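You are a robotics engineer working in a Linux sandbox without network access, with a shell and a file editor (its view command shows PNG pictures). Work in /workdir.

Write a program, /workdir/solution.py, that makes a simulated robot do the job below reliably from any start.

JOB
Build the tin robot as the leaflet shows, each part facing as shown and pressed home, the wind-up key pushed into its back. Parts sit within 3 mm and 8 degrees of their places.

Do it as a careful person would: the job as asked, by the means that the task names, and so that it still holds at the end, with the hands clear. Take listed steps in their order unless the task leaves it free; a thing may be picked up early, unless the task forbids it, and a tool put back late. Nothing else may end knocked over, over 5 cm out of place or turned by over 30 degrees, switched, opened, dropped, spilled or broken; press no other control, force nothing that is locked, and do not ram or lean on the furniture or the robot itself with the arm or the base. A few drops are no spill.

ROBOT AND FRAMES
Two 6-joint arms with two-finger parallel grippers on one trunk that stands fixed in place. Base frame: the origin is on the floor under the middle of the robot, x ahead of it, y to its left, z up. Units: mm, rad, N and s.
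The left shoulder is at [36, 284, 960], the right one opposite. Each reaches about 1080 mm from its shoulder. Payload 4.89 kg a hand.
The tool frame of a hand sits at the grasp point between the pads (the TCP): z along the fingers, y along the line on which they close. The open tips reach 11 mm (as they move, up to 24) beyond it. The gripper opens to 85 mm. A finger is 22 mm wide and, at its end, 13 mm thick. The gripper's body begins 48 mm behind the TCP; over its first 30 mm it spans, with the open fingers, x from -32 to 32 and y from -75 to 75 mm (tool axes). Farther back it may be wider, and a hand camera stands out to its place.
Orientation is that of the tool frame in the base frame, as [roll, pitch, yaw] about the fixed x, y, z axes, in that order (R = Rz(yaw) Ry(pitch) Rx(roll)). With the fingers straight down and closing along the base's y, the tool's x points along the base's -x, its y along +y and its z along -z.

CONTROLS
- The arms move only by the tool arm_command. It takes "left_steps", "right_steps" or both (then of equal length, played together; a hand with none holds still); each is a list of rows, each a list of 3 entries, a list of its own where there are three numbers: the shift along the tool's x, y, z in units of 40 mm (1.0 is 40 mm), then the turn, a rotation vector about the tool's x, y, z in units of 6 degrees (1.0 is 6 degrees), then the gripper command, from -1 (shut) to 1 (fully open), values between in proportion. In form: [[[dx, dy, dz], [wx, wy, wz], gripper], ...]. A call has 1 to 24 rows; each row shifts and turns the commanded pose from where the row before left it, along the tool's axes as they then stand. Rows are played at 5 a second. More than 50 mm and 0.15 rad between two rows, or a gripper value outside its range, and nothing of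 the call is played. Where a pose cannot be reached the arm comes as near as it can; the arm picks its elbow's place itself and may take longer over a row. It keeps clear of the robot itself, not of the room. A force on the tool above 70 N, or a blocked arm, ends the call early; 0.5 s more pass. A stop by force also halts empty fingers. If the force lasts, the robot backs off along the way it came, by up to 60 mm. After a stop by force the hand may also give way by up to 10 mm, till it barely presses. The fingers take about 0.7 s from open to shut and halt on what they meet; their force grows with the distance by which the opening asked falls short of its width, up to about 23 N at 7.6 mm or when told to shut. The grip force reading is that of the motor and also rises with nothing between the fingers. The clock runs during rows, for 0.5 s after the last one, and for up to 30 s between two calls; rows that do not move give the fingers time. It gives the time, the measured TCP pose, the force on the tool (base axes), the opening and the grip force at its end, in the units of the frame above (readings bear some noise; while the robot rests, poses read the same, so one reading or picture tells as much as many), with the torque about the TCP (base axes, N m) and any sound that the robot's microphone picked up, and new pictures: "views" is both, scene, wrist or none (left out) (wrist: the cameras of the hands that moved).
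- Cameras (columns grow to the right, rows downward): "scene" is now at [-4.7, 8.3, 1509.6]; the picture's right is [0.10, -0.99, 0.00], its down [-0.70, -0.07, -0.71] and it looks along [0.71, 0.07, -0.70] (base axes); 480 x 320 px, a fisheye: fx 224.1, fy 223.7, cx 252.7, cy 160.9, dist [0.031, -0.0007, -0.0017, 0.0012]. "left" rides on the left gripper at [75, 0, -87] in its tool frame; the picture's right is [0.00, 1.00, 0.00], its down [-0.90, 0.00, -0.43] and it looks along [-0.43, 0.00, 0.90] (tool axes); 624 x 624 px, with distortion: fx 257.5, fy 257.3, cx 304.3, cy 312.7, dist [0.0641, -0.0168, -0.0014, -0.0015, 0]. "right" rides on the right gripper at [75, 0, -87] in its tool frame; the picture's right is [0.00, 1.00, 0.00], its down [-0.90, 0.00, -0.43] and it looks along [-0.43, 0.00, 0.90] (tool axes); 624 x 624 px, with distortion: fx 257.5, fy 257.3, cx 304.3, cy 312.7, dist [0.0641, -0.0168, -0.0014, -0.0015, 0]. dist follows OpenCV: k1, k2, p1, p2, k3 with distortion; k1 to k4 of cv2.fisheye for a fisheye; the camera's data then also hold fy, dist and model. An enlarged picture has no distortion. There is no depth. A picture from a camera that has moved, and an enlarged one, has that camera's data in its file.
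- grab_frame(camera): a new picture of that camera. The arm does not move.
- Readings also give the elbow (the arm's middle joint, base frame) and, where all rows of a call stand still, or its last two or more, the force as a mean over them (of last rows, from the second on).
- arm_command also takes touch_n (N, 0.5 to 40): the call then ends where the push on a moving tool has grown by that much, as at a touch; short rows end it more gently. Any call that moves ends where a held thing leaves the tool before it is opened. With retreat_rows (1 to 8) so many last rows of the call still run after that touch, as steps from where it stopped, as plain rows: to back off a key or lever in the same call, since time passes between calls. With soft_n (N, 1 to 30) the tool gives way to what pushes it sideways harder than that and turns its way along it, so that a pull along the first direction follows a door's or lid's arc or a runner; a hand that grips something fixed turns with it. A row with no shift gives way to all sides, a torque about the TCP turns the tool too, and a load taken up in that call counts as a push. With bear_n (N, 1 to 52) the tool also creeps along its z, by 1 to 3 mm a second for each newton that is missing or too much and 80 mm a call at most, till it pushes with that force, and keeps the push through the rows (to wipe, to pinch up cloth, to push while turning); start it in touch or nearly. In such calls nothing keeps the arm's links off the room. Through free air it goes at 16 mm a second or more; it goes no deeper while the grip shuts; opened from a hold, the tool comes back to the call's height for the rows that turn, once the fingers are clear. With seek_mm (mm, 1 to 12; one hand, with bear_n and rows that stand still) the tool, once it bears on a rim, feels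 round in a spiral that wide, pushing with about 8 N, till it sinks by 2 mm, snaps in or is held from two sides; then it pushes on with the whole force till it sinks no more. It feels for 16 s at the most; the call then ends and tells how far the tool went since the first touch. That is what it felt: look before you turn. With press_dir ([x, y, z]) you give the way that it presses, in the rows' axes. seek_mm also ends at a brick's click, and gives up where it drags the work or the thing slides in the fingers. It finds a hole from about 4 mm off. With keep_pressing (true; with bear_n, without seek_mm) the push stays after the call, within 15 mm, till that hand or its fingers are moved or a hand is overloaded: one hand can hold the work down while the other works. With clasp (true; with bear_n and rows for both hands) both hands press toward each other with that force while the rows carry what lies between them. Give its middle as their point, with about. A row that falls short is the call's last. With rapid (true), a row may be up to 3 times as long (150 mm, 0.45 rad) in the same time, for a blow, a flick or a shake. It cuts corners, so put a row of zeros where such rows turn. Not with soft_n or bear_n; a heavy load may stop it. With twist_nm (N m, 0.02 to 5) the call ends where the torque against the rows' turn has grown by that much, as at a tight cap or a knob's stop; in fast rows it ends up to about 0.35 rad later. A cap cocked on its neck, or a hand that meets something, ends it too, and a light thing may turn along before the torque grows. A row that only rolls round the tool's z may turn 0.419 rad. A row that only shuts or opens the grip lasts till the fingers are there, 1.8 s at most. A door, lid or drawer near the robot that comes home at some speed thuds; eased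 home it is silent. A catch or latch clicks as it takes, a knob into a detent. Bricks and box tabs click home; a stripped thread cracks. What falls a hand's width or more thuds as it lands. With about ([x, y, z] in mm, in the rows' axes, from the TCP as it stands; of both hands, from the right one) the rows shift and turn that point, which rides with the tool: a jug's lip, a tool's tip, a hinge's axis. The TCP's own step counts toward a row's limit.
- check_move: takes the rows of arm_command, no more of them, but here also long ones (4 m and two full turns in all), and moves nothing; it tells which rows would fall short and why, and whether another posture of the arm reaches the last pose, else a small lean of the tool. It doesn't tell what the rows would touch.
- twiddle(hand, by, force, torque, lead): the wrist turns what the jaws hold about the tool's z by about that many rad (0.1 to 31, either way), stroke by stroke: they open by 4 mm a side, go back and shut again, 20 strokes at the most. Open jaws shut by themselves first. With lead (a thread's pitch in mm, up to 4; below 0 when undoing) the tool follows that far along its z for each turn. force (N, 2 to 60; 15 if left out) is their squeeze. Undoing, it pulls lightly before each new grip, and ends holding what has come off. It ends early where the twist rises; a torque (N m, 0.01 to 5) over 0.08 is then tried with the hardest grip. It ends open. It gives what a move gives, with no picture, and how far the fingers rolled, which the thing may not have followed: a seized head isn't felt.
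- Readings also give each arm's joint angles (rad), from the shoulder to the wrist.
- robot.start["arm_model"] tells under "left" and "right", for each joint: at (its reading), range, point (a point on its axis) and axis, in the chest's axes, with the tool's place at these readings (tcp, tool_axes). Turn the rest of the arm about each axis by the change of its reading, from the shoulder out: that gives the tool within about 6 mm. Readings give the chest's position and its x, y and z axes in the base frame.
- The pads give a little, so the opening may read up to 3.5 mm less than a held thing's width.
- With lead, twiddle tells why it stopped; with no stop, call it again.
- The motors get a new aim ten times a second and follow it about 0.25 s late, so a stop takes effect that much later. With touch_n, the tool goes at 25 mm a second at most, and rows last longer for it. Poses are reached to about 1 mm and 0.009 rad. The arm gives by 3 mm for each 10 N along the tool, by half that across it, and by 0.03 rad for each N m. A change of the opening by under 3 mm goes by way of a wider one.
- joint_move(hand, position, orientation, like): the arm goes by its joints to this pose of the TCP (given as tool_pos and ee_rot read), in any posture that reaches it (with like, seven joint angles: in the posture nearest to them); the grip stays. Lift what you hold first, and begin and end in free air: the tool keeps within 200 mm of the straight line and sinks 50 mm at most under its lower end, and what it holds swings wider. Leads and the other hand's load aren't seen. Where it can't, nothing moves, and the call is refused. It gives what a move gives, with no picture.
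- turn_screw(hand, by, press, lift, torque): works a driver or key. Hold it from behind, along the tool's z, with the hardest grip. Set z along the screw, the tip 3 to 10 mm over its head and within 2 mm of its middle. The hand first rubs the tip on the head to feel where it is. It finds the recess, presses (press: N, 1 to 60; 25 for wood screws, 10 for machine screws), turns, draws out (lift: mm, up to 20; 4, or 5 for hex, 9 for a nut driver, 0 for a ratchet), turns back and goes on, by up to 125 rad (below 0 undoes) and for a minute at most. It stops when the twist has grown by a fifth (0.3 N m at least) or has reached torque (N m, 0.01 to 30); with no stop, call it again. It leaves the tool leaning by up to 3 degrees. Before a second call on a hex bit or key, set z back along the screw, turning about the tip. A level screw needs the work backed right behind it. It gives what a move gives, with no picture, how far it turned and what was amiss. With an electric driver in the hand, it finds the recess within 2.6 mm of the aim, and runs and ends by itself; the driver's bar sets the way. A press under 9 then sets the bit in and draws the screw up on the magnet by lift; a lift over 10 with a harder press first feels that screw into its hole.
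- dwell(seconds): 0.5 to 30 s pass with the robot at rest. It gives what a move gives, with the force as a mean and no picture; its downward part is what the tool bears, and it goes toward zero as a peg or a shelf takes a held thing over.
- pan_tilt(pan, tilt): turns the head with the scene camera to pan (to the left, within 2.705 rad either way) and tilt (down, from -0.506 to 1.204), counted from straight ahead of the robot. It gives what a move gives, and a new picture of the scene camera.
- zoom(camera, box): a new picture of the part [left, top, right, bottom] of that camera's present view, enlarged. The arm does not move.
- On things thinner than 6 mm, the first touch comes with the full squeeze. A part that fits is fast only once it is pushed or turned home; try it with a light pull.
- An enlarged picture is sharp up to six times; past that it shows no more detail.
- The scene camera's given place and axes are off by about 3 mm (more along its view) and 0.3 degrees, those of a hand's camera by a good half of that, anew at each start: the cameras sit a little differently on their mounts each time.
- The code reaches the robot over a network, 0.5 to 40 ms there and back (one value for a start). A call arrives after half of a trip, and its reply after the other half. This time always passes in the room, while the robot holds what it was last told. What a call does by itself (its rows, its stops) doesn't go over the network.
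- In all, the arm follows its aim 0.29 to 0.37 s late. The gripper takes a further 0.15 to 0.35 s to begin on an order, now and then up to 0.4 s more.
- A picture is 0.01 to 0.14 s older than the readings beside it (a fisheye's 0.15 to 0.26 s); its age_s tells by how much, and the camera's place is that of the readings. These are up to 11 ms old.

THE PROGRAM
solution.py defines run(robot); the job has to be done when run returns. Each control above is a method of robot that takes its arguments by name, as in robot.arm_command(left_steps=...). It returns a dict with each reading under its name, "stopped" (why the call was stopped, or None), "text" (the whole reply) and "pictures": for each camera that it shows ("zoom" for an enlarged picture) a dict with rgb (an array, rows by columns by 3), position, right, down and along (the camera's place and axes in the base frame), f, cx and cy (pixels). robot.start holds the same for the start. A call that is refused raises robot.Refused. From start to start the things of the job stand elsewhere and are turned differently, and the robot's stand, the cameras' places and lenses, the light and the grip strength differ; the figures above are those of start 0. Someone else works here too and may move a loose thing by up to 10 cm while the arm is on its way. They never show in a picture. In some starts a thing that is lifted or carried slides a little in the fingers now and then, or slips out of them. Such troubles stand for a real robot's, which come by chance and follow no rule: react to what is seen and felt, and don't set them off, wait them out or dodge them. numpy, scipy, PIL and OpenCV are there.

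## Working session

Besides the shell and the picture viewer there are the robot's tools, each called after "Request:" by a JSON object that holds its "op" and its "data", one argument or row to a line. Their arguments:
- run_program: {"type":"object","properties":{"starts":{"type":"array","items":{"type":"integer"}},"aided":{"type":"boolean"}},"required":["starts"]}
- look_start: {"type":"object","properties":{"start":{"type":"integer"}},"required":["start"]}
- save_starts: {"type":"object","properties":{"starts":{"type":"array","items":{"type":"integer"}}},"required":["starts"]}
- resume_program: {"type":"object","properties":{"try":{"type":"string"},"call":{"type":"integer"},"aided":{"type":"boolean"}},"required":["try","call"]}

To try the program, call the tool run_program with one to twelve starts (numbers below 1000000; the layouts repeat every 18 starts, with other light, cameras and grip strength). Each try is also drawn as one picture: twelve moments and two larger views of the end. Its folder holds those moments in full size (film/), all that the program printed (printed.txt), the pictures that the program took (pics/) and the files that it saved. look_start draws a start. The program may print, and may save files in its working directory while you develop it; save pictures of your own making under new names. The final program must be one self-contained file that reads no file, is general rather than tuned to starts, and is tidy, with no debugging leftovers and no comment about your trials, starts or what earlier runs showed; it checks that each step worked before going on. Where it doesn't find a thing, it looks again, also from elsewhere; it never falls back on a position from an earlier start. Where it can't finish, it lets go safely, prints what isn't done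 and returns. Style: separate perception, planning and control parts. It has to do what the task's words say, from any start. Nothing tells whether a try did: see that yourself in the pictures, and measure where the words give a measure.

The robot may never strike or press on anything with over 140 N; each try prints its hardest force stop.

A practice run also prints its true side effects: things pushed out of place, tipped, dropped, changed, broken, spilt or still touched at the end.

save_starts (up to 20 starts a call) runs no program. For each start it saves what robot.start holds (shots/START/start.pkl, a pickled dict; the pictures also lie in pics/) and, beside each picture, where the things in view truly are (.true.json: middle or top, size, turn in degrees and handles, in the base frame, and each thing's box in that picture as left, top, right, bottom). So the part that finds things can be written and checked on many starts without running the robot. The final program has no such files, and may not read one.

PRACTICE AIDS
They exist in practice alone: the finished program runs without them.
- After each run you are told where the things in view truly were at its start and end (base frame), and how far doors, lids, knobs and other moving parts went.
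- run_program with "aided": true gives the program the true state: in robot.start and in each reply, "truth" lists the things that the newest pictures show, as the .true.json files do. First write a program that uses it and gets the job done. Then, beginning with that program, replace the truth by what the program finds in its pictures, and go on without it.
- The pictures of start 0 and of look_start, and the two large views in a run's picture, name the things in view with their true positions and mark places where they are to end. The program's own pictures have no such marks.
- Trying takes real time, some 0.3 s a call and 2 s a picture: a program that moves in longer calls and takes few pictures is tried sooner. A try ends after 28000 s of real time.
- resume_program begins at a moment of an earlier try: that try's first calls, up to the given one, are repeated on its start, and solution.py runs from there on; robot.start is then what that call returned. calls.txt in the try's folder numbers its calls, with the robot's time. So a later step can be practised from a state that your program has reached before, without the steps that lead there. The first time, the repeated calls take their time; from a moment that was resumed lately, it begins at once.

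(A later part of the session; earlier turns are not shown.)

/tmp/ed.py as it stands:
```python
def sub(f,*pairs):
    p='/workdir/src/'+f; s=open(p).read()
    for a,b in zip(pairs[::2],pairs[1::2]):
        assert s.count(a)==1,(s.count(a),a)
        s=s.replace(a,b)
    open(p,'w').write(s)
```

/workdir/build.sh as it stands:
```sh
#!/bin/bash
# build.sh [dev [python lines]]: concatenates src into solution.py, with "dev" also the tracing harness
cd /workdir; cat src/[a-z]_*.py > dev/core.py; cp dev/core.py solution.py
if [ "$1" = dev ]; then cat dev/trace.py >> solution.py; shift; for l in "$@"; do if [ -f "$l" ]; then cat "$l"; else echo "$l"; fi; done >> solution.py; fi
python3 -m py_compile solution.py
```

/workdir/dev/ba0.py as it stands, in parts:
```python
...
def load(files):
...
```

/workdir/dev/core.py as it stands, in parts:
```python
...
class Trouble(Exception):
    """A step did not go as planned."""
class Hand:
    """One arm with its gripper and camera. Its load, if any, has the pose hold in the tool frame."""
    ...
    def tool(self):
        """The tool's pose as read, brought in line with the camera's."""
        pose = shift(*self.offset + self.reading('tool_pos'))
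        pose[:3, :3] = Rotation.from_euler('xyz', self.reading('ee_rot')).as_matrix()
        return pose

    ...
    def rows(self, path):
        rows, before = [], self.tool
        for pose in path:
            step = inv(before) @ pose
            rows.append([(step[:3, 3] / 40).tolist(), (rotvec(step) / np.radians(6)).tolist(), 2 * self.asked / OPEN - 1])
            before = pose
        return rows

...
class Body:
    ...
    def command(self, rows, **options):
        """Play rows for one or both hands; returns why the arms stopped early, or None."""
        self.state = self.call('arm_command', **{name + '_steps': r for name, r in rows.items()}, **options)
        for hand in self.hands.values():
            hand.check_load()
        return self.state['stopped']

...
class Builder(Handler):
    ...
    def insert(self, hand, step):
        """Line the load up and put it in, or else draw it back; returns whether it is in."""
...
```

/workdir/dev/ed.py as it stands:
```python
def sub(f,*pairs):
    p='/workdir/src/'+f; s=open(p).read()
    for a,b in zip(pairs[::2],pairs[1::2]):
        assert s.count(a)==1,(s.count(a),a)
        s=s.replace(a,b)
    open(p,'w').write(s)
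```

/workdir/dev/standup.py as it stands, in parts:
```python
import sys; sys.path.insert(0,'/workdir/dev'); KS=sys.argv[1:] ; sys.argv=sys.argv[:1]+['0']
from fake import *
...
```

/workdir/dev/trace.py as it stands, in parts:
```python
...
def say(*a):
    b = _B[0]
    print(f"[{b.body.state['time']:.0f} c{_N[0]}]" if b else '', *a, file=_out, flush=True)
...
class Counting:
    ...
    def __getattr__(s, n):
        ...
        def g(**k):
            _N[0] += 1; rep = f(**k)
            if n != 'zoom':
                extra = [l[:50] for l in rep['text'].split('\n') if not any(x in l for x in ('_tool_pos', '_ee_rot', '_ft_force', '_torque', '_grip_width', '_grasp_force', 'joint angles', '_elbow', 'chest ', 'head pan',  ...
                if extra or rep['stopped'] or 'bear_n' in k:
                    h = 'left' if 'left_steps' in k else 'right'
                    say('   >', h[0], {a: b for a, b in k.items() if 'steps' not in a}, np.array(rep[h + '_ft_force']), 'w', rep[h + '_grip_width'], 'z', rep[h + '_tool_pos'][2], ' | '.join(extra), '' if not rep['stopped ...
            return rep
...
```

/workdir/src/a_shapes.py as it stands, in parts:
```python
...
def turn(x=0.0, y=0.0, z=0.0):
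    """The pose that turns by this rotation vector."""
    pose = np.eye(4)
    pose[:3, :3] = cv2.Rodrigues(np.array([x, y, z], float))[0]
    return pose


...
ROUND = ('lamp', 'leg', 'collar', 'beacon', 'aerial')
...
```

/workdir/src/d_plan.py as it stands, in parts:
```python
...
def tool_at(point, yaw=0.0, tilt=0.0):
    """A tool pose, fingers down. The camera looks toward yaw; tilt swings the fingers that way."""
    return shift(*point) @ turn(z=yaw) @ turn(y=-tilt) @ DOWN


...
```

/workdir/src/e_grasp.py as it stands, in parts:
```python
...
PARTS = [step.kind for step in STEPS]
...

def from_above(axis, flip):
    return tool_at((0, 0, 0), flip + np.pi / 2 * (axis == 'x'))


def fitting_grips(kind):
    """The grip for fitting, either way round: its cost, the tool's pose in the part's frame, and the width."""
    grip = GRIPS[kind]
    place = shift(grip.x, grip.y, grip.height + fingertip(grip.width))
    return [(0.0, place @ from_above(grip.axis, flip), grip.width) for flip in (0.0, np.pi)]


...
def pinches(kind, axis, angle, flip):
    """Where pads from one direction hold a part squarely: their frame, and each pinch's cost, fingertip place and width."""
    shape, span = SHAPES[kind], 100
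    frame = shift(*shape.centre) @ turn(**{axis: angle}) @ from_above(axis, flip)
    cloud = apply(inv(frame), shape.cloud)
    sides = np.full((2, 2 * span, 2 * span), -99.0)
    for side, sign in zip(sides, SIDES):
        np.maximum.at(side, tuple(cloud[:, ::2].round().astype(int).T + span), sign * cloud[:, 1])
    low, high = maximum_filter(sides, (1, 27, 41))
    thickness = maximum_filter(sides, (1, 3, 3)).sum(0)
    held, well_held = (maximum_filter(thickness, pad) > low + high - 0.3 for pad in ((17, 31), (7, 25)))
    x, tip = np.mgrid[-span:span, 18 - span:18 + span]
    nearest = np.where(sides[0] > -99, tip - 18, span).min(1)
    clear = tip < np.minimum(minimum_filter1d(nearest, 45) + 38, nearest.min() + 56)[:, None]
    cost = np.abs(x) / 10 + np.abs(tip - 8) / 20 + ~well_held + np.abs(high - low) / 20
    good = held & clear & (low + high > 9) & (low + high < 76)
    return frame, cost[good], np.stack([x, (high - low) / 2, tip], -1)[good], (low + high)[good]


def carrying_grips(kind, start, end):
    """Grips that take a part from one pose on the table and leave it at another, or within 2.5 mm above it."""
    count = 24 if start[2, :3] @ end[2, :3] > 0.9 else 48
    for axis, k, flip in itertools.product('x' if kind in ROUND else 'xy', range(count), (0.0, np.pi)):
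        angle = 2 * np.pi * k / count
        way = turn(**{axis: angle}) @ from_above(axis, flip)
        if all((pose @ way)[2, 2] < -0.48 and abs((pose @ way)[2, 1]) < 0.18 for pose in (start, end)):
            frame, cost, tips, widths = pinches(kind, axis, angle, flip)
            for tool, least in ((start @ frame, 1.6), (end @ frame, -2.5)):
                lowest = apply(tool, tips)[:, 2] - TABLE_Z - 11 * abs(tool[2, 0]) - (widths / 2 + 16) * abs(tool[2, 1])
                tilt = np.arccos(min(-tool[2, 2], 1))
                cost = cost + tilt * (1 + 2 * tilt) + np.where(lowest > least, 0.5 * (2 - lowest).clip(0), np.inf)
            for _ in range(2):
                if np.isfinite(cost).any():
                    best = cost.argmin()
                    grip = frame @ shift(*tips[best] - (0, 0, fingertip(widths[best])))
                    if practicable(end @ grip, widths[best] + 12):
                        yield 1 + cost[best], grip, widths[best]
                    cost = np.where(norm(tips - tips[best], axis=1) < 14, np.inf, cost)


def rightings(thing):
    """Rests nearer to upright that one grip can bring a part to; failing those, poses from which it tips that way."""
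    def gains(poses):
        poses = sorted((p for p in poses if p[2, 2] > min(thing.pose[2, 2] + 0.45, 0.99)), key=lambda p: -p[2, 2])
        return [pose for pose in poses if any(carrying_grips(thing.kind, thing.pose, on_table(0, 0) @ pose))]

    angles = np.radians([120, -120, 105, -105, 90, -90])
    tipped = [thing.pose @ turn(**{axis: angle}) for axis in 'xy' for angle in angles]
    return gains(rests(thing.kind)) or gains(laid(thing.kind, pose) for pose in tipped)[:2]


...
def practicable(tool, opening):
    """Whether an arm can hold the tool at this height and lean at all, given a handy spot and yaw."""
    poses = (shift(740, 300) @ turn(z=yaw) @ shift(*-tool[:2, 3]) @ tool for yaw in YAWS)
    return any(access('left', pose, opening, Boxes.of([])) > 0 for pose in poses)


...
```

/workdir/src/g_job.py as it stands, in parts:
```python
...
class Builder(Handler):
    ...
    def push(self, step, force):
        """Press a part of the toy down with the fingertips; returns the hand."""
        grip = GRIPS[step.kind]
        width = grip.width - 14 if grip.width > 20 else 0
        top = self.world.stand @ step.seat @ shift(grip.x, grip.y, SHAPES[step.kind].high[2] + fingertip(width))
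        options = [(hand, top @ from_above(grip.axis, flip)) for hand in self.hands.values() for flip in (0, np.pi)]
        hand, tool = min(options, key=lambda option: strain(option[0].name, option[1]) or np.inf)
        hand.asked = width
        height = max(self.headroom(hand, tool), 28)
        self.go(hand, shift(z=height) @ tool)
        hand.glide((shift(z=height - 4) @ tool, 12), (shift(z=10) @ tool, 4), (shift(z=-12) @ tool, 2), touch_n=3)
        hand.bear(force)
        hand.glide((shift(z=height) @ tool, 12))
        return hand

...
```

```bash
cd /workdir; cat > /tmp/e1.py <<'E'
import sys; sys.path.insert(0,'/workdir/dev')
from ed import sub
sub('e_grasp.py', "if practicable(end @ grip, widths[best] + 12):", "if all(practicable(pose @ grip, widths[best] + 12) for pose in (start, end)):",
"np.radians([120, -120, 105, -105, 90, -90])", "np.radians([105, -105, 90, -90, 75, -75])")
E
python3 /tmp/e1.py; ./build.sh dev; (python3 dev/standup.py lamp leg hip motor chest panel key > /tmp/f1.txt & python3 dev/standup.py yoke arm collar head beacon aerial feet > /tmp/f2.txt; wait); cat /tmp/f1.txt /tmp/f2.txt | grep "X\|'[0-9a]\{4,5\}'\|hip\|yoke"
```

```text
hip 1 [0.0, -0.0, -1.0] ['00', '00', '00', '00', '00000']
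key 1 [0.96, 0.28, 0.0] ['X', 'X', 'X', 'X', 'X']
key 2 [-0.96, 0.28, 0.0] ['X', 'X', 'X', 'X', 'X']
yoke 1 [0.0, 0.9, 0.45] ['0', '0', '0', '0', '10']
yoke 2 [0.0, -0.9, 0.43] ['0', '0', '0', '0', '20']
yoke 3 [0.0, -0.72, -0.69] ['20', '20', '20', '20', 'X']
yoke 4 [0.0, 0.71, -0.7] ['10', '10', '10', '10', 'X']
yoke 5 [0.52, -0.0, -0.85] ['00', '00', '00', '00', '500']
yoke 6 [-0.52, -0.0, -0.85] ['00', '00', '00', '00', '600']
yoke 7 [0.0, 0.0, -1.0] ['50', '50', '60', '50', '50']
arm 4 [1.0, -0.04, 0.0] ['0', '0', '0', '0', 'X']
arm 8 [-0.62, 0.17, -0.77] ['10', '10', '10', '10', 'X']
arm 9 [0.62, 0.17, -0.77] ['20', '20', '20', '20', 'X']
beacon 1 [-0.0, 1.0, 0.0] ['0', '0', '0', '0', 'X']
aerial 1 [-0.0, 0.99, -0.11] ['0', '0', '0', '0', 'X']
feet 3 [0.0, -0.93, -0.38] ['0', '30', '30', '0', 'X']
feet 4 [-0.74, -0.54, -0.4] ['X', 'X', 'X', 'X', 'X']
feet 5 [0.74, -0.54, -0.4] ['X', 'X', 'X', 'X', 'X']
feet 6 [-0.71, 0.52, -0.48] ['X', 'X', 'X', 'X', 'X']
feet 7 [0.71, 0.52, -0.48] ['X', 'X', 'X', 'X', 'X']
feet 8 [-0.0, 0.86, -0.51] ['0', '0', '0', '0', 'X']
```

```bash
cd /workdir; cat > /tmp/e1.py <<'E'
import sys; sys.path.insert(0,'/workdir/dev')
from ed import sub
sub('e_grasp.py', '''def from_above(axis, flip):
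    return tool_at((0, 0, 0), flip + np.pi / 2 * (axis == 'x'))
''', '''def across(axis, flip, angle=0.0):
    """The tool's orientation when it closes along one of a part's axes, swung about that axis from straight above."""
    return turn(**{axis: angle}) @ turn(x=np.pi / 2 * (axis == 'z')) @ tool_at((0, 0, 0), flip + np.pi / 2 * (axis == 'x'))
''', "place @ from_above(grip.axis, flip)", "place @ across(grip.axis, flip)",
"turn(**{axis: angle}) @ from_above(axis, flip)\n    cloud", "across(axis, flip, angle)\n    cloud",
"way = turn(**{axis: angle}) @ from_above(axis, flip)", "way = across(axis, flip, angle)",
"'x' if kind in ROUND else 'xy'", "'xz' if kind in ROUND else 'xyz'")
sub('g_job.py', "top @ from_above(", "top @ across(")
E
python3 /tmp/e1.py; cat > dev/inject.py <<'E'
import random as _rnd
_R = _rnd.Random(); _play = Hand.play; _DROPS = collections.Counter()
def play(self, path, **o):
    if self.load and not o and len(path) > 8 and _DROPS[self.load.kind] < (2 if PARTS.count(self.load.kind) > 1 else 1) and _R.random() < INJECT:
        _DROPS[self.load.kind] += 1; k = _R.randint(2, min(len(path) - 5, 16)); rows = self.rows(path[:k + 5])
        for r in rows[k:]: r[2] = min(1, (self.width + 14) / 42.5 - 1)
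        say('  INJECT', self.load.kind, 'row', k, 'of', len(path), path[k][:3, 3], 'from', self.tool[:3, 3])
        self.body.command({self.name: rows}); self.asked = 0; _play(self, [self.tool] * 2)
        self.load = None; raise Trouble('injected')
    return _play(self, path, **o)
Hand.play = play
E
./build.sh dev; (python3 dev/standup.py yoke arm beacon aerial key > /tmp/f2.txt & python3 dev/fake.py "range(0,8)" 0.15 > /tmp/f1.txt; wait); cat /tmp/f2.txt | grep "X\|'[0-9a]\{4,5\}'"; cut -c1-250 /tmp/f1.txt
```

```text
yoke 3 [0.0, -0.72, -0.69] ['20', '20', '20', '20', 'X']
yoke 4 [0.0, 0.71, -0.7] ['10', '10', '10', '10', 'X']
arm 8 [-0.62, 0.17, -0.77] ['10', '10', '10', '10', 'X']
arm 9 [0.62, 0.17, -0.77] ['20', '20', '20', '20', 'X']
aerial 1 [-0.0, 0.99, -0.11] ['0', '0', '0', '0', 'X']
key 1 [0.96, 0.28, 0.0] ['X', 'X', 'X', 'X', 'X']
key 2 [-0.96, 0.28, 0.0] ['X', 'X', 'X', 'X', 'X']
0 parts 18 t 822 calls 327 pics 117 takes 28 parks 9 cpu 9 [] 
1 parts 18 t 714 calls 289 pics 108 takes 24 parks 11 cpu 7 [] 
2 parts 18 t 784 calls 307 pics 112 takes 27 parks 5 cpu 9 [] 
3 parts 18 t 772 calls 313 pics 116 takes 27 parks 6 cpu 10 [] 
4 parts 18 t 677 calls 275 pics 105 takes 23 parks 9 cpu 8 [] 
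5 parts 18 t 817 calls 322 pics 117 takes 28 parks 9 cpu 10 [] 
6 parts 16 t 667 calls 275 pics 149 takes 19 parks 6 cpu 5 ['look_around', 'look_around', 'look_around', 'look_around'] {'Not fitted: aerial, aerial.', 'Trouble: there is no way to take the aerial.'}
7 parts 18 t 692 calls 273 pics 106 takes 23 parks 9 cpu 5 [] 
```

```bash
cd /workdir; cp -r src dev/src_028; ./build.sh dev "INJECT=0.7" "TIME_CAP=2800" dev/inject.py
```

```text
(no output)
```

Request:
{"op": "run_program", "data": {
  "starts": [5,6]
}}

```text
start 5: the program ran to its end; ended at 876 s after 447 calls; force stops 0; side effects: none; picture: runs/028_start5/film.png
truly, at the start (base frame, mm): robot foot unit middle [785.0, 61.0, 781.0], turned 1.0 degrees; ribbed leg middle [788.0, -207.0, 767.0], turned -94.0 degrees; ribbed leg middle [900.0, -313.0, 767.0], turned -136.0 degrees; clockwork motor middle [736.0, -30.0, 762.0], turned 167.0 degrees; dial panel middle [659.0, -77.0, 761.0], turned 52.0 degrees; wind-up key middle [827.0, -319.0, 747.0], turned 30.0 degrees; neck collar middle [816.0, -74.0, 744.0], turned -97.0 degrees; toe lamp middle [930.0, 254.0, 747.0], turned -127.0 degrees; toe lamp middle [855.0, 35.0, 747.0], turned 169.0 degrees; hip block middle [851.0, 240.0, 752.0], turned -165.0 degrees; chest shell middle [663.0, 71.0, 771.0], turned -51.0 degrees; shoulder yoke middle [711.0, 346.0, 765.0], turned -124.0 degrees; claw arm middle [861.0, 411.0, 752.0], turned 16.0 degrees; claw arm middle [867.0, -167.0, 752.0], turned 8.0 degrees; robot head middle [722.0, 201.0, 761.0], turned 173.0 degrees; head beacon middle [1029.0, -339.0, 749.0], turned -121.0 degrees
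truly, at the end (base frame, mm): robot foot unit middle [731.0, 46.0, 781.0], turned -91.0 degrees; ribbed leg middle [809.0, -100.0, 754.0], turned 65.0 degrees; ribbed leg middle [737.0, 67.0, 783.0], turned -53.0 degrees; clockwork motor middle [738.0, -149.0, 762.0], turned -180.0 degrees; dial panel middle [659.0, -77.0, 761.0], turned 52.0 degrees; wind-up key middle [827.0, -319.0, 747.0], turned 30.0 degrees; neck collar middle [816.0, -73.0, 744.0], turned -97.0 degrees; toe lamp middle [706.0, 68.0, 763.0], turned -137.0 degrees; toe lamp middle [706.0, 24.0, 763.0], turned -167.0 degrees; hip block middle [851.0, 240.0, 752.0], turned -165.0 degrees; chest shell middle [711.0, -270.0, 771.0], turned -90.0 degrees; shoulder yoke middle [711.0, 346.0, 765.0], turned -124.0 degrees; claw arm middle [861.0, 411.0, 752.0], turned 16.0 degrees; claw arm middle [867.0, -167.0, 752.0], turned 8.0 degrees; robot head middle [722.0, 201.0, 761.0], turned 173.0 degrees; head beacon middle [1029.0, -339.0, 749.0], turned -121.0 degrees
Trouble: the lamp is not where it should be.
Trouble: the aerial slipped.
Trouble: the feet slipped.
Trouble: the lamp slipped.
Trouble: the lamp slipped.
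Trouble: the leg slipped.
Trouble: the leg slipped.
Trouble: the leg is not where it should be.
Trouble: there is no way to take the leg.
Trouble: the leg is not where it should be.
Trouble: the leg is not where it should be.
Trouble: there is no way to take the leg.
Trouble: there is no way to take the leg.
Not fitted: leg, hip, motor, chest, panel, key, yoke, arm, arm, collar, head, beacon, aerial, aerial.
Fitted, but not known to be home: nothing.
parts 4 time 875.6 calls 447 cpu 166

start 6: the program ran to its end; ended at 1556 s after 815 calls; force stops 1, the hardest at 70 N; side effects: none; picture: runs/028_start6/film.png
truly, at the start (base frame, mm): robot foot unit middle [696.0, 100.0, 781.0], turned 65.0 degrees; ribbed leg middle [938.0, 340.0, 767.0], turned -16.0 degrees; ribbed leg middle [856.0, -11.0, 767.0], turned 35.0 degrees; clockwork motor middle [896.0, -104.0, 762.0], turned -159.0 degrees; dial panel middle [916.0, -395.0, 761.0], turned -42.0 degrees; wind-up key middle [767.0, -436.0, 747.0], turned 146.0 degrees; neck collar middle [796.0, -164.0, 744.0], turned 88.0 degrees; toe lamp middle [775.0, 4.0, 747.0], turned 104.0 degrees; toe lamp middle [760.0, -320.0, 747.0], turned 89.0 degrees; hip block middle [838.0, 157.0, 752.0], turned 146.0 degrees; chest shell middle [649.0, 236.0, 771.0], turned 119.0 degrees; shoulder yoke middle [647.0, -134.0, 765.0], turned -82.0 degrees; claw arm middle [739.0, 319.0, 752.0], turned 0.0 degrees; claw arm middle [967.0, -329.0, 752.0], turned 88.0 degrees; robot head middle [757.0, -58.0, 761.0], turned 27.0 degrees; head beacon middle [841.0, -414.0, 749.0], turned -34.0 degrees
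truly, at the end (base frame, mm): robot foot unit middle [660.0, 46.0, 781.0], turned -90.0 degrees; ribbed leg middle [667.0, 69.0, 783.0], turned 146.0 degrees; ribbed leg middle [666.0, 24.0, 783.0], turned 108.0 degrees; clockwork motor middle [666.0, 47.0, 848.0], turned -90.0 degrees; dial panel middle [633.0, 47.0, 859.0], turned -89.0 degrees; neck collar middle [796.0, -164.0, 744.0], turned 88.0 degrees; toe lamp middle [635.0, 25.0, 763.0], turned 68.0 degrees; toe lamp middle [635.0, 69.0, 763.0], turned 72.0 degrees; hip block middle [665.0, 46.0, 822.0], turned -90.0 degrees; chest shell middle [663.0, 46.0, 857.0], turned -90.0 degrees; shoulder yoke middle [666.0, 46.0, 892.0], turned -89.0 degrees; claw arm middle [639.0, 99.0, 884.0], turned -90.0 degrees; claw arm middle [829.0, -403.0, 749.0], turned 100.0 degrees; robot head middle [757.0, -58.0, 761.0], turned 27.0 degrees; head beacon middle [837.0, -420.0, 749.0], turned -34.0 degrees; aerial middle [622.0, 356.0, 746.0], turned -50.0 degrees
Trouble: the aerial slipped.
Trouble: the feet slipped.
Trouble: the fingers did not find the lamp.
Trouble: the lamp slipped.
Trouble: the leg slipped.
Trouble: the leg slipped.
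Trouble: the hip slipped.
Trouble: the fingers did not find the hip.
Trouble: the motor slipped.
Trouble: the chest is not where it should be.
Trouble: the chest slipped.
Trouble: the yoke slipped.
Trouble: the arm slipped.
Trouble: the arm is not where it should be.
Trouble: the arm is not where it should be.
Trouble: the arm is not where it should be.
Trouble: the arm is not where it should be.
Trouble: the arm is not where it should be.
Trouble: the arm is not where it should be.
Trouble: the arm is not where it should be.
Not fitted: arm, collar, head, beacon, aerial, aerial.
Fitted, but not known to be home: nothing.
parts 12 time 1556.3 calls 815 cpu 239
```

```bash
cd /workdir; grep  "SLIP\|TROUBLE\|PUSH\|insert False\|find \|INJECT\|pop" runs/028_start5/trace.txt | grep -v "slipped\|SLIP.*w 0" | sed 's/np.float64//g; s/\[[0-9]*, [0-9]*, [0-9]*, [0-9, ]*\]/W/' | cut -c1-170; grep -A12 "INJECT leg" runs/028_start5/trace.txt | tail -8 | cut -c1-200
```

```text
[70 c33]   find ['chest'] W []
[80 c35]   find ['chest'] [18] [('chest 673.2,104.7,132', (0.65))]
[87 c39]   find ['chest'] [19, 20] [('chest 675.1,62.4,-170 up[-1.  0.  0.]', (0.55))]
[120 c51] TROUBLE in take the lamp is not where it should be
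[138 c67]   find ['lamp', 'chest'] W [('lamp 855.0,34.4,-151', (0.74)), ('chest 663.0,70.9,-50', (0.65))]
[149 c71]   find ['lamp'] [32, 33] [('lamp 855.2,34.4,-134', (0.79))]
[160 c76]   find ['chest'] [34, 35] [('chest 662.8,70.8,-51', (0.86))]
[177 c82]   INJECT aerial row 12 of 19 [ 712.5 -172.8  860. ] from [639.2 -16.1 766.4]
[198 c99]   find ['aerial'] W [('aerial 713.4,-181.9,170', (0.75))]
[207 c103]   find ['aerial'] [46, 47] [('aerial 713.2,-181.9,134', (0.84))]
[246 c118]   INJECT feet row 2 of 21 [784.2  67.7 882.9] from [784.2  67.7 821.4]
[266 c135]   find ['feet'] W [('feet 784.6,60.8,1', (0.68))]
[289 c140]   find ['feet'] [59, 60] [('feet 784.3,60.5,0', (0.77))]
[334 c158]   INJECT lamp row 5 of 20 [855.5  34.7 865.7] from [855.5  34.7 766.6]
[356 c175]   find ['lamp'] W [('lamp 859.5,38.4,-151', (0.75))]
[366 c179]   find ['lamp'] [72, 73] [('lamp 855.0,41.7,123 up[-0. -0. -1.]', (0.79))]
[383 c185]   INJECT lamp row 10 of 24 [857.4  13.1 900. ] from [846.6  20.7 767.4]
[405 c202]   find ['lamp'] W [('lamp 850.1,24.0,61 up[-0.  1. -0.]', (0.68))]
[418 c207]   find ['lamp'] [83, 84] [('lamp 850.7,24.2,62 up[ 0.  1. -0.]', (0.69))]
[580 c288]   INJECT leg row 16 of 28 [ 759.6 -157.6  876.3] from [ 787.8 -207.   794.3]
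[604 c305]   find ['leg'] W [('leg 789.6,-163.3,-104 up[-0.  1. -0.]', (0.72))]
[615 c309]   find ['leg'] [110, 111] [('leg 789.0,-162.6,75 up[0. 1. 0.]', (0.77))]
[627 c313]   INJECT leg row 7 of 53 [ 796.8 -165.1  900. ] from [ 796.8 -165.1  767.1]
[650 c330]   find ['leg'] W [('leg 819.8,-108.0,139', (0.57))]
[664 c335]   find ['leg'] [121, 122] [('leg 823.1,-108.7,137', (0.52))]
[671 c338] TROUBLE in take the leg is not where it should be
[688 c353]   find ['leg'] W [('leg 1012.5,166.3,-173', (0.52))]
[702 c357]   find ['leg'] [132, 133] [('leg 1024.3,136.7,-18 up[ 0.  1. -0.]', (0.51))]
[702 c357] TROUBLE in do_step there is no way to take the leg
[721 c371]   find ['leg'] W [('leg 819.7,-107.8,139', (0.55))]
[737 c376]   find ['leg'] [142, 143] [('leg 823.7,-109.1,137', (0.52))]
[744 c379] TROUBLE in take the leg is not where it should be
[760 c394]   find ['leg'] W [('leg 819.2,-107.2,139', (0.54))]
[776 c399]   find ['leg'] [153, 154] [('leg 822.9,-108.1,-142', (0.53))]
[782 c402] TROUBLE in take the leg is not where it should be
[798 c417]   find ['leg'] W [('leg 1012.7,166.5,-173', (0.51))]
[811 c421]   find ['leg'] [164, 165] [('leg 1024.2,136.7,162 up[0. 1. 0.]', (0.51))]
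[811 c421] TROUBLE in do_step there is no way to take the leg
[830 c435]   find ['leg', 'head'] W [('head 723.1,201.9,172', (0.52)), ('leg 1011.8,141.9,174', (0.51))]
[855 c439]   find ['head'] [174, 175] [('head 723.3,201.6,173', (0.74))]
[866 c445]   find ['leg'] [177, 178] [('leg 1028.0,151.6,-16 up[ 0.  1. -0.]', (0.53))]
[866 c445] TROUBLE in do_step there is no way to take the leg
[650 c330]   find ['leg'] [113, 114, 115, 116, 117, 118, 119, 120] [('leg 819.8,-108.0,139', np.float64(0.57))]
[664 c335]   find ['leg'] [121, 122] [('leg 823.1,-108.7,137', np.float64(0.52))]
[664 c335] found leg 823.1,-108.7,137 
[664 c335] == state 4 leg call 335 cpu 101
[671 c338]   fit take [123] leg 0.15/210 [-2.6  2.  -0. ] r[-0. -0.  0.]
[671 c338] TROUBLE in take the leg is not where it should be
[671 c338] == state look_around call 338 cpu 102
[688 c353]   fit look_around [124, 125, 126, 127, 128, 129, 130, 131] toy 0.51/2106 [-0.1  0.2  0. ] r[-0. -0. -0.]
```

```bash
cd /workdir; grep  "SLIP\|TROUBLE\|PUSH\|insert False\|find \|INJECT\|pop\|70 N" runs/028_start6/trace.txt | grep -v "slipped\|SLIP.*w 0" | sed 's/np.float64//g; s/\[[0-9]*, [0-9]*, [0-9]*, [0-9, ]*\]/W/' | cut -c1-170 | head -62
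```

```text
[98 c44]   INJECT aerial row 6 of 15 [791.9 102.3 860. ] from [797.   80.8 766.8]
[120 c61]   find ['aerial'] W [('aerial 794.4,110.4,-134', (0.77))]
[129 c65]   find ['aerial'] [29, 30] [('aerial 794.5,110.7,-131', (0.87))]
[145 c70]   INJECT feet row 13 of 30 [684.7  89.9 903.2] from [689.7 102.1 821.2]
[167 c87]   find ['feet'] W [('feet 684.9,84.0,-3', (0.86))]
[188 c92]   find ['feet'] [40, 41] [('feet 685.5,84.3,-3', (0.83))]
[230 c108] TROUBLE in take the fingers did not find the lamp
[247 c124]   find ['lamp'] W [('lamp 807.7,-381.9,139', (0.85))]
[257 c128]   find ['lamp'] [53, 54] [('lamp 807.3,-381.3,-122', (0.95))]
[269 c133]   INJECT lamp row 11 of 33 [ 772.5 -291.2  900. ] from [ 806.8 -380.7  766.5]
[290 c150]   find ['lamp'] W [('lamp 766.5,-281.6,-144', (0.86))]
[299 c154]   find ['lamp'] [64, 65] [('lamp 766.0,-281.4,-121', (0.95))]
[374 c196]   INJECT leg row 9 of 25 [871.2 271.6 900. ] from [939.  339.4 794.1]
[396 c213]   find ['leg'] W [('leg 861.9,262.2,101', (0.64))]
[407 c217]   find ['leg'] [83, 84] [('leg 862.9,263.0,-139', (0.78))]
[419 c222]   INJECT leg row 14 of 23 [736.6 137.  900. ] from [863.  263.2 793.9]
[442 c239]   find ['leg'] W [('leg 729.3,128.2,175', (0.59))]
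[455 c244]   find ['leg'] [94, 95] [('leg 729.8,129.7,-140', (0.73))]
[530 c280]   INJECT hip row 14 of 29 [767.3 112.  900. ] from [838.9 157.5 763.2]
[552 c297]   find ['hip', 'chest', 'aerial'] W [('aerial 622.4,354.9,128 up[-0.   1.  -0.1]', (0.88)), ('hip 795.6,120.5,-146', (0.75)), ('chest 648.7,235.4,119', (0.55))
[567 c301]   find ['aerial'] [113, 114] [('aerial 623.7,355.5,126 up[ 0.   1.  -0.1]', (0.88))]
[578 c306]   find ['hip'] [115, 116] [('hip 793.2,119.0,-146 up[ 0. -0. -1.]', (0.72))]
[587 c310]   find ['chest'] [117, 118] [('chest 650.3,235.8,-62 up[ 0.  0. -1.]', (0.91))]
[655 c345]   find ['hip', 'arm'] W [('hip 742.7,238.9,120', (0.78)), ('arm 742.7,339.9,18', (0.79))]
[673 c349]   find ['hip'] [130, 131] [('hip 743.1,239.2,120', (0.69))]
[688 c356]   find ['arm'] [133, 134] [('arm 743.7,339.6,18', (0.84))]
[696 c360]    > l {} [-2.4  2.7  5.4] w 15.7 z 785.9 stops so far: 1, the hardest at 70 N | stopped in row 2 (left hand): the force on the too 
[697 c361]    > l {} [ 0.6  0.2 -0.1] w 84.0 z 784.3 stops so far: 1, the hardest at 70 N 
[700 c361] TROUBLE in take the fingers did not find the hip
[700 c362]    > l {'soft_n': 30} [ 0.2  0.3 -0.7] w 84.0 z 832.5 stops so far: 1, the hardest at 70 N 
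[701 c363]    > l {} [-0.4  0.2  0.5] w 84.0 z 1061.9 stops so far: 1, the hardest at 70 N 
[703 c364]    > r {} [-1.   0.1  0.1] w 84.9 z 1061.0 stops so far: 1, the hardest at 70 N 
[706 c365]    > l {} [-0.3  0.1 -0.4] w 84.0 z 1058.9 stops so far: 1, the hardest at 70 N 
[707 c368]    > l {} [-0.6 -0.5  0.4] w 84.0 z 1060.3 stops so far: 1, the hardest at 70 N 
[709 c371]    > l {} [ 0.4 -0.3 -0.9] w 84.0 z 1059.1 stops so far: 1, the hardest at 70 N 
[712 c374]    > l {} [ 0.3  0.  -0.9] w 84.0 z 1061.1 stops so far: 1, the hardest at 70 N 
[714 c376]   find ['hip'] W [('hip 745.5,232.4,121', (0.78))]
[714 c377]    > l {} [ 0.8 -0.1 -0.9] w 84.0 z 844.0 stops so far: 1, the hardest at 70 N 
[722 c379]    > l {} [ 0.   0.2 -0.2] w 84.0 z 845.6 stops so far: 1, the hardest at 70 N 
[725 c380]   find ['hip'] [144, 145] [('hip 746.4,232.7,120', (0.69))]
[725 c381]    > l {} [ 1.2 -0.6 -0.4] w 84.0 z 846.1 stops so far: 1, the hardest at 70 N 
[732 c382]    > l {} [-0.5 -0.5  0.6] w 84.0 z 845.6 stops so far: 1, the hardest at 70 N 
[733 c384]    > l {} [ 0.4  0.1 -0.6] w 84.0 z 858.7 stops so far: 1, the hardest at 70 N 
[739 c385]    > l {} [-0.3 -0.3  0.3] w 84.0 z 858.7 stops so far: 1, the hardest at 70 N 
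[740 c387]    > l {'soft_n': 30, 'touch_n': 6} [0.6 0.2 0.9] w 84.0 z 777.6 stops so far: 1, the hardest at 70 N 
[744 c388]    > l {'soft_n': 30} [ 0.7 -0.1 -0.4] w 84.0 z 777.4 stops so far: 1, the hardest at 70 N 
[745 c389]    > l {} [-0.6  0.8  2.6] w 63.1 z 777.7 stops so far: 1, the hardest at 70 N 
[747 c390]    > l {} [ 0.7 -0.1 -0.2] w 63.1 z 859.0 stops so far: 1, the hardest at 70 N 
[751 c391]    > l {'soft_n': 30, 'touch_n': 3} [0.2 0.  0.7] w 63.1 z 777.7 stops so far: 1, the hardest at 70 N | stopped in row 22 (left hand): the force on the to 
[755 c392]    > l {} [ 0.4 -0.6  0. ] w 84.1 z 777.7 stops so far: 1, the hardest at 70 N 
[757 c393]    > l {'soft_n': 30} [-0.1  0.4  0.9] w 84.1 z 859.2 stops so far: 1, the hardest at 70 N 
[758 c395]    > r {} [0.2 0.7 0.4] w 84.9 z 910.2 stops so far: 1, the hardest at 70 N 
[761 c396]    > l {} [ 0.5 -0.3 -0.3] w 77.1 z 845.1 stops so far: 1, the hardest at 70 N 
[765 c398]    > l {'soft_n': 30, 'touch_n': 6} [-0.5 -0.2  0.3] w 77.1 z 763.1 stops so far: 1, the hardest at 70 N 
[769 c399]    > l {} [ 0.4 -0.2 -0.2] w 56.5 z 763.3 stops so far: 1, the hardest at 70 N 
[771 c400]    > l {} [ 0.5  0.  -0.2] w 56.5 z 860.1 stops so far: 1, the hardest at 70 N 
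[777 c401]    > l {} [ 0.6  0.3 -0.4] w 56.5 z 859.4 stops so far: 1, the hardest at 70 N 
[780 c404]    > l {'soft_n': 30} [ 0.1 -0.2 -0.9] w 56.5 z 848.1 stops so far: 1, the hardest at 70 N 
[781 c405]    > l {'soft_n': 30} [-0.5  0.   0.5] w 56.5 z 847.0 stops so far: 1, the hardest at 70 N 
[782 c406]    > l {'soft_n': 30} [-0.5 -0.5  0. ] w 56.5 z 847.9 stops so far: 1, the hardest at 70 N 
[783 c407]    > l {'soft_n': 30, 'touch_n': 3} [-0.5 -1.1 -0.4] w 56.5 z 834.4 stops so far: 1, the hardest at 70 N | stopped in row 10 (left hand): the force on the to 
[786 c408]    > l {'bear_n': 7} [-1.7  0.6  7.3] w 56.5 z 833.5 heard: snap | stops so far: 1, the hardest at 70 N 
```

```bash
cd /workdir; sed -i "s/'mean force', 'joints allow'/'mean force', 'joints allow', 'stops so far'/" dev/trace.py; f=runs/028_start6/trace.txt; sed -n '/^\[587/,/^\[700/p' $f | grep -v "> [lr]\|== state" | cut -c1-190; echo ...; sed -n '/^\[740/,$p' $f | grep "took hip\|put hip\|TROUBLE\|PUSH\|insert False\|find \|INJECT\|pop\|fit take.* arm\|chest" | grep -v "slipped\|SLIP.*w 0\|> [lr]\|== state\|line_up\|shortf" | sed 's/np.float64//g; s/\[[0-9]*, [0-9]*, [0-9]*, [0-9, ]*\]/W/' | cut -c1-170 | head -42
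```

```text
[587 c310]   find ['chest'] [117, 118] [('chest 650.3,235.8,-62 up[ 0.  0. -1.]', np.float64(0.91))]
[587 c310] found aerial 623.7,355.5,126 up[ 0.   1.  -0.1]; hip 793.2,119.0,-146 up[ 0. -0. -1.]; chest 650.3,235.8,-62 up[ 0.  0. -1.] 
[591 c312]   fit take [119] hip 0.70/319 [ 0.1 -0.1 -0. ] r[-0.  -0.  -0.3]
[598 c314]   took hip 793.3,118.9,-146 up[ 0. -0. -1.] left w 56.9 (57.0) tilt 0 [0.  0.  0.8] r[0. 0. 0.]
[598 c314]   put hip 800.0,180.0,-101 up[ 0. -0. -1.] tilt 0
[610 c319]   fit put_down [120] hip 0.68/319 [0.2 0.1 0. ] r[0.  0.  0.1]
[618 c322]   fit take [121] hip 0.61/211 [-0.9 -1.3 -0. ] r[-0.  -0.   0.1]
[625 c325]   took hip 799.2,179.0,-101 up[ 0. -0. -1.] left w 54.0 (53.8) tilt 60 [-0.3  0.  -0. ] r[-0. -0. -0.]
[625 c325]   put hip 770.0,210.0,124 up[1.  0.  0.3] tilt 45
[655 c345]   fit look_around [122, 123, 124, 125, 126, 127, 128, 129] toy 0.52/1799 [0.2 0.5 0. ] r[-0.  -0.  -0.2]
[655 c345]   find ['hip', 'arm'] [122, 123, 124, 125, 126, 127, 128, 129] [('hip 742.7,238.9,120', np.float64(0.78)), ('arm 742.7,339.9,18', np.float64(0.79))]
[673 c349]   find ['hip'] [130, 131] [('hip 743.1,239.2,120', np.float64(0.69))]
[680 c352]   badge hip 743.2,239.8,120 132 0.85
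[688 c356]   find ['arm'] [133, 134] [('arm 743.7,339.6,18', np.float64(0.84))]
[688 c356] found hip 743.2,239.8,120; arm 743.7,339.6,18 
[692 c358]   fit take [135] hip 0.76/312 [ 0.6 -0.4 -0. ] r[0.  0.  0.1]
[700 c361] TROUBLE in take the fingers did not find the hip
...
[747 c389]   took hip 746.9,232.6,120 left w 63.1 (63.4) tilt 0 [0.1 0.  0.6] r[0. 0. 0.]
[747 c389]   put hip 770.0,210.0,90 tilt 0
[771 c399]   took hip 769.9,209.9,90 left w 56.5 (57.0) tilt 0 [0.1 0.  0.8] r[0. 0. 0.]
[804 c417]   INJECT motor row 12 of 21 [770.8 -22.7 900. ] from [ 896.  -104.3  786.5]
[826 c434]   find ['motor'] W [('motor 693.5,140.3,-87 up[ 0. -1. -0.]', (0.82))]
[841 c438]   find ['motor'] [162, 163] [('motor 694.9,141.6,-86 up[ 0. -1.  0.]', (0.8))]
[899 c465]   fit take [170] chest 0.44/426 [ 1.4  0.9 -0. ] r[0.  0.  0.2]
[905 c467]   took chest 650.4,236.1,-61 up[-0.  0. -1.] left w 69.9 (70.0) tilt 45 [0.3 0.  0.1] r[0. 0. 0.]
[905 c467]   put chest 740.0,210.0,-90 up[ 0. -1.  0.] tilt 45
[919 c472]   fit put_down [171] chest 0.45/727 [-0.1  0.  -0. ] r[ 0.  -0.   0.3]
[922 c474]   fit take [172] chest 0.28/541 [ 1.2 -0.2  0. ] r[-0.  0. -0.]
[922 c474] TROUBLE in take the chest is not where it should be
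[937 c488]   find ['chest'] W [('chest 739.5,209.8,90 up[ 0. -1.  0.]', (0.83))]
[949 c492]   find ['chest'] [181, 182] [('chest 740.6,210.3,90 up[ 0. -1.  0.]', (0.79))]
[949 c492] found chest 740.6,210.3,90 up[ 0. -1.  0.] 
[954 c494]   fit take [183] chest 0.53/684 [-1.1 -0.5  0. ] r[-0. -0.  0.]
[960 c496]   took chest 739.5,209.8,90 up[-0. -1. -0.] left w 69.9 (70.0) tilt 45 [-0.3 -0.  -0.1] r[0. 0. 0.]
[960 c496]   put chest 740.0,210.0,135 tilt 45
[960 c496]   INJECT chest row 7 of 24 [728.9 210.1 900. ] from [727.3 209.4 779.8]
[981 c513]   find ['chest'] W [('chest 686.7,166.5,104 up[-0. -1. -0.]', (0.84))]
[992 c517]   find ['chest'] [192, 193] [('chest 687.2,167.1,104 up[ 0. -1. -0.]', (0.8))]
[992 c517] found chest 687.2,167.1,104 up[ 0. -1. -0.] 
[999 c519]   fit take [194] chest 0.45/723 [-0.6 -0.3 -0. ] r[0. 0. 0.]
[1006 c521]   took chest 686.6,166.8,104 up[ 0. -1. -0.] left w 61.5 (62.0) tilt 0 [0.1 0.  1.5] r[0. 0. 0.]
[1006 c521]   put chest 740.0,210.0,149 up[ 0. -1. -0.] tilt 0
[1018 c526]   fit put_down [195] chest 0.45/723 [-0.2 -0.3 -0. ] r[-0.   0.   0.1]
[1022 c528]   fit take [196] chest 0.51/541 [-0.9 -0.2  0. ] r[-0.  -0.  -0.2]
[1028 c530]   took chest 739.7,209.7,149 up[-0. -1.  0.] left w 70.1 (70.0) tilt 38 [-0.3 -0.   0.7] r[0. 0. 0.]
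[1028 c530]   put chest 740.0,210.0,-90 tilt 52
[1043 c536]   fit put_down [197] chest 0.45/720 [-0.3 -0.3 -0. ] r[0.  0.  0.2]
[1046 c538]   badge chest 748.3,210.2,90 198 -0.46
[1053 c541]   fit take [199] chest 0.56/714 [-0.2 -0.2 -0. ] r[-0.   0.   0.1]
[1059 c543]   took chest 741.0,209.9,-90 left w 50.0 (50.0) tilt 0 [-0.4  0.   0.6] r[0. 0. 0.]
[1165 c595]   INJECT yoke row 8 of 22 [ 647.7 -133.6  975.7] from [ 647.7 -133.6  796.3]
[1186 c612]   find ['yoke'] W [('yoke 651.1,-137.8,-82', (0.84))]
[1204 c616]   find ['yoke'] [224, 225] [('yoke 650.6,-137.5,-82', (0.7))]
[1249 c640]   fit take [231] arm 0.50/383 [ 1.  -0.1 -0. ] r[0.  0.  0.2]
[1283 c658]   fit take [235] arm 0.53/374 [-0.2  0.   0. ] r[-0.   0.  -0.6]
[1289 c660]   INJECT arm row 10 of 35 [ 918.2 -301.7  950.2] from [ 941.1 -328.6  780.9]
[1311 c677]   find ['arm', 'beacon'] W [('beacon 837.5,-422.5,-176', (0.86)), ('arm 832.1,-403.6,-175 up[-1. -0. -0.]', (0.63))]
[1324 c681]   find ['beacon'] [244, 245] [('beacon 837.1,-420.5,-132', (0.87))]
[1332 c685]   find ['arm'] [246, 247] [('arm 832.1,-405.8,-158 up[-1. -0.  0.]', (0.61))]
```

```bash
cd /workdir; sed -n '358,362p' runs/028_start6/calls.txt | cut -c1-260; python3 dev/ov.py runs/028_start6 "[135,146,117,118,246,247]" 3 420; cp /tmp/ov.png /tmp/ov1.png;  python3 dev/ov.py runs/028_start5 "[-18,19,20,121,122,132]" 3 420; grep "fit take" runs/028_start6/trace.txt | tail -7 | cut -c1-120
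```

```text
358 691.6 s zoom
359 695.8 s arm_command
360 697.2 s arm_command
361 699.5 s arm_command
362 700.7 s arm_command
[1339 c687]   fit take [248] arm 0.23/366 [-1.8 -0.7 -0. ] r[ 0.   0.  -7.9]
[1375 c708]   fit take [259] arm 0.26/366 [ 3.  -0.4 -0. ] r[ 0.   0.  -0.4]
[1411 c729]   fit take [270] arm 0.19/371 [-1.6  0.1  0. ] r[0.  0.  0.8]
[1447 c750]   fit take [281] arm 0.29/369 [ 1.9 -1.  -0. ] r[ 0.  -0.   1.1]
[1481 c771]   fit take [292] arm 0.26/367 [ 1.6 -1.2  0. ] r[ 0.   0.  -0.2]
[1517 c792]   fit take [303] arm 0.23/365 [-3.7 -1.6 -0. ] r[-0.   0.  -8.2]
[1550 c813]   fit take [314] arm 0.19/382 [-1.2  0.  -0. ] r[-0.   0.   1.2]
```

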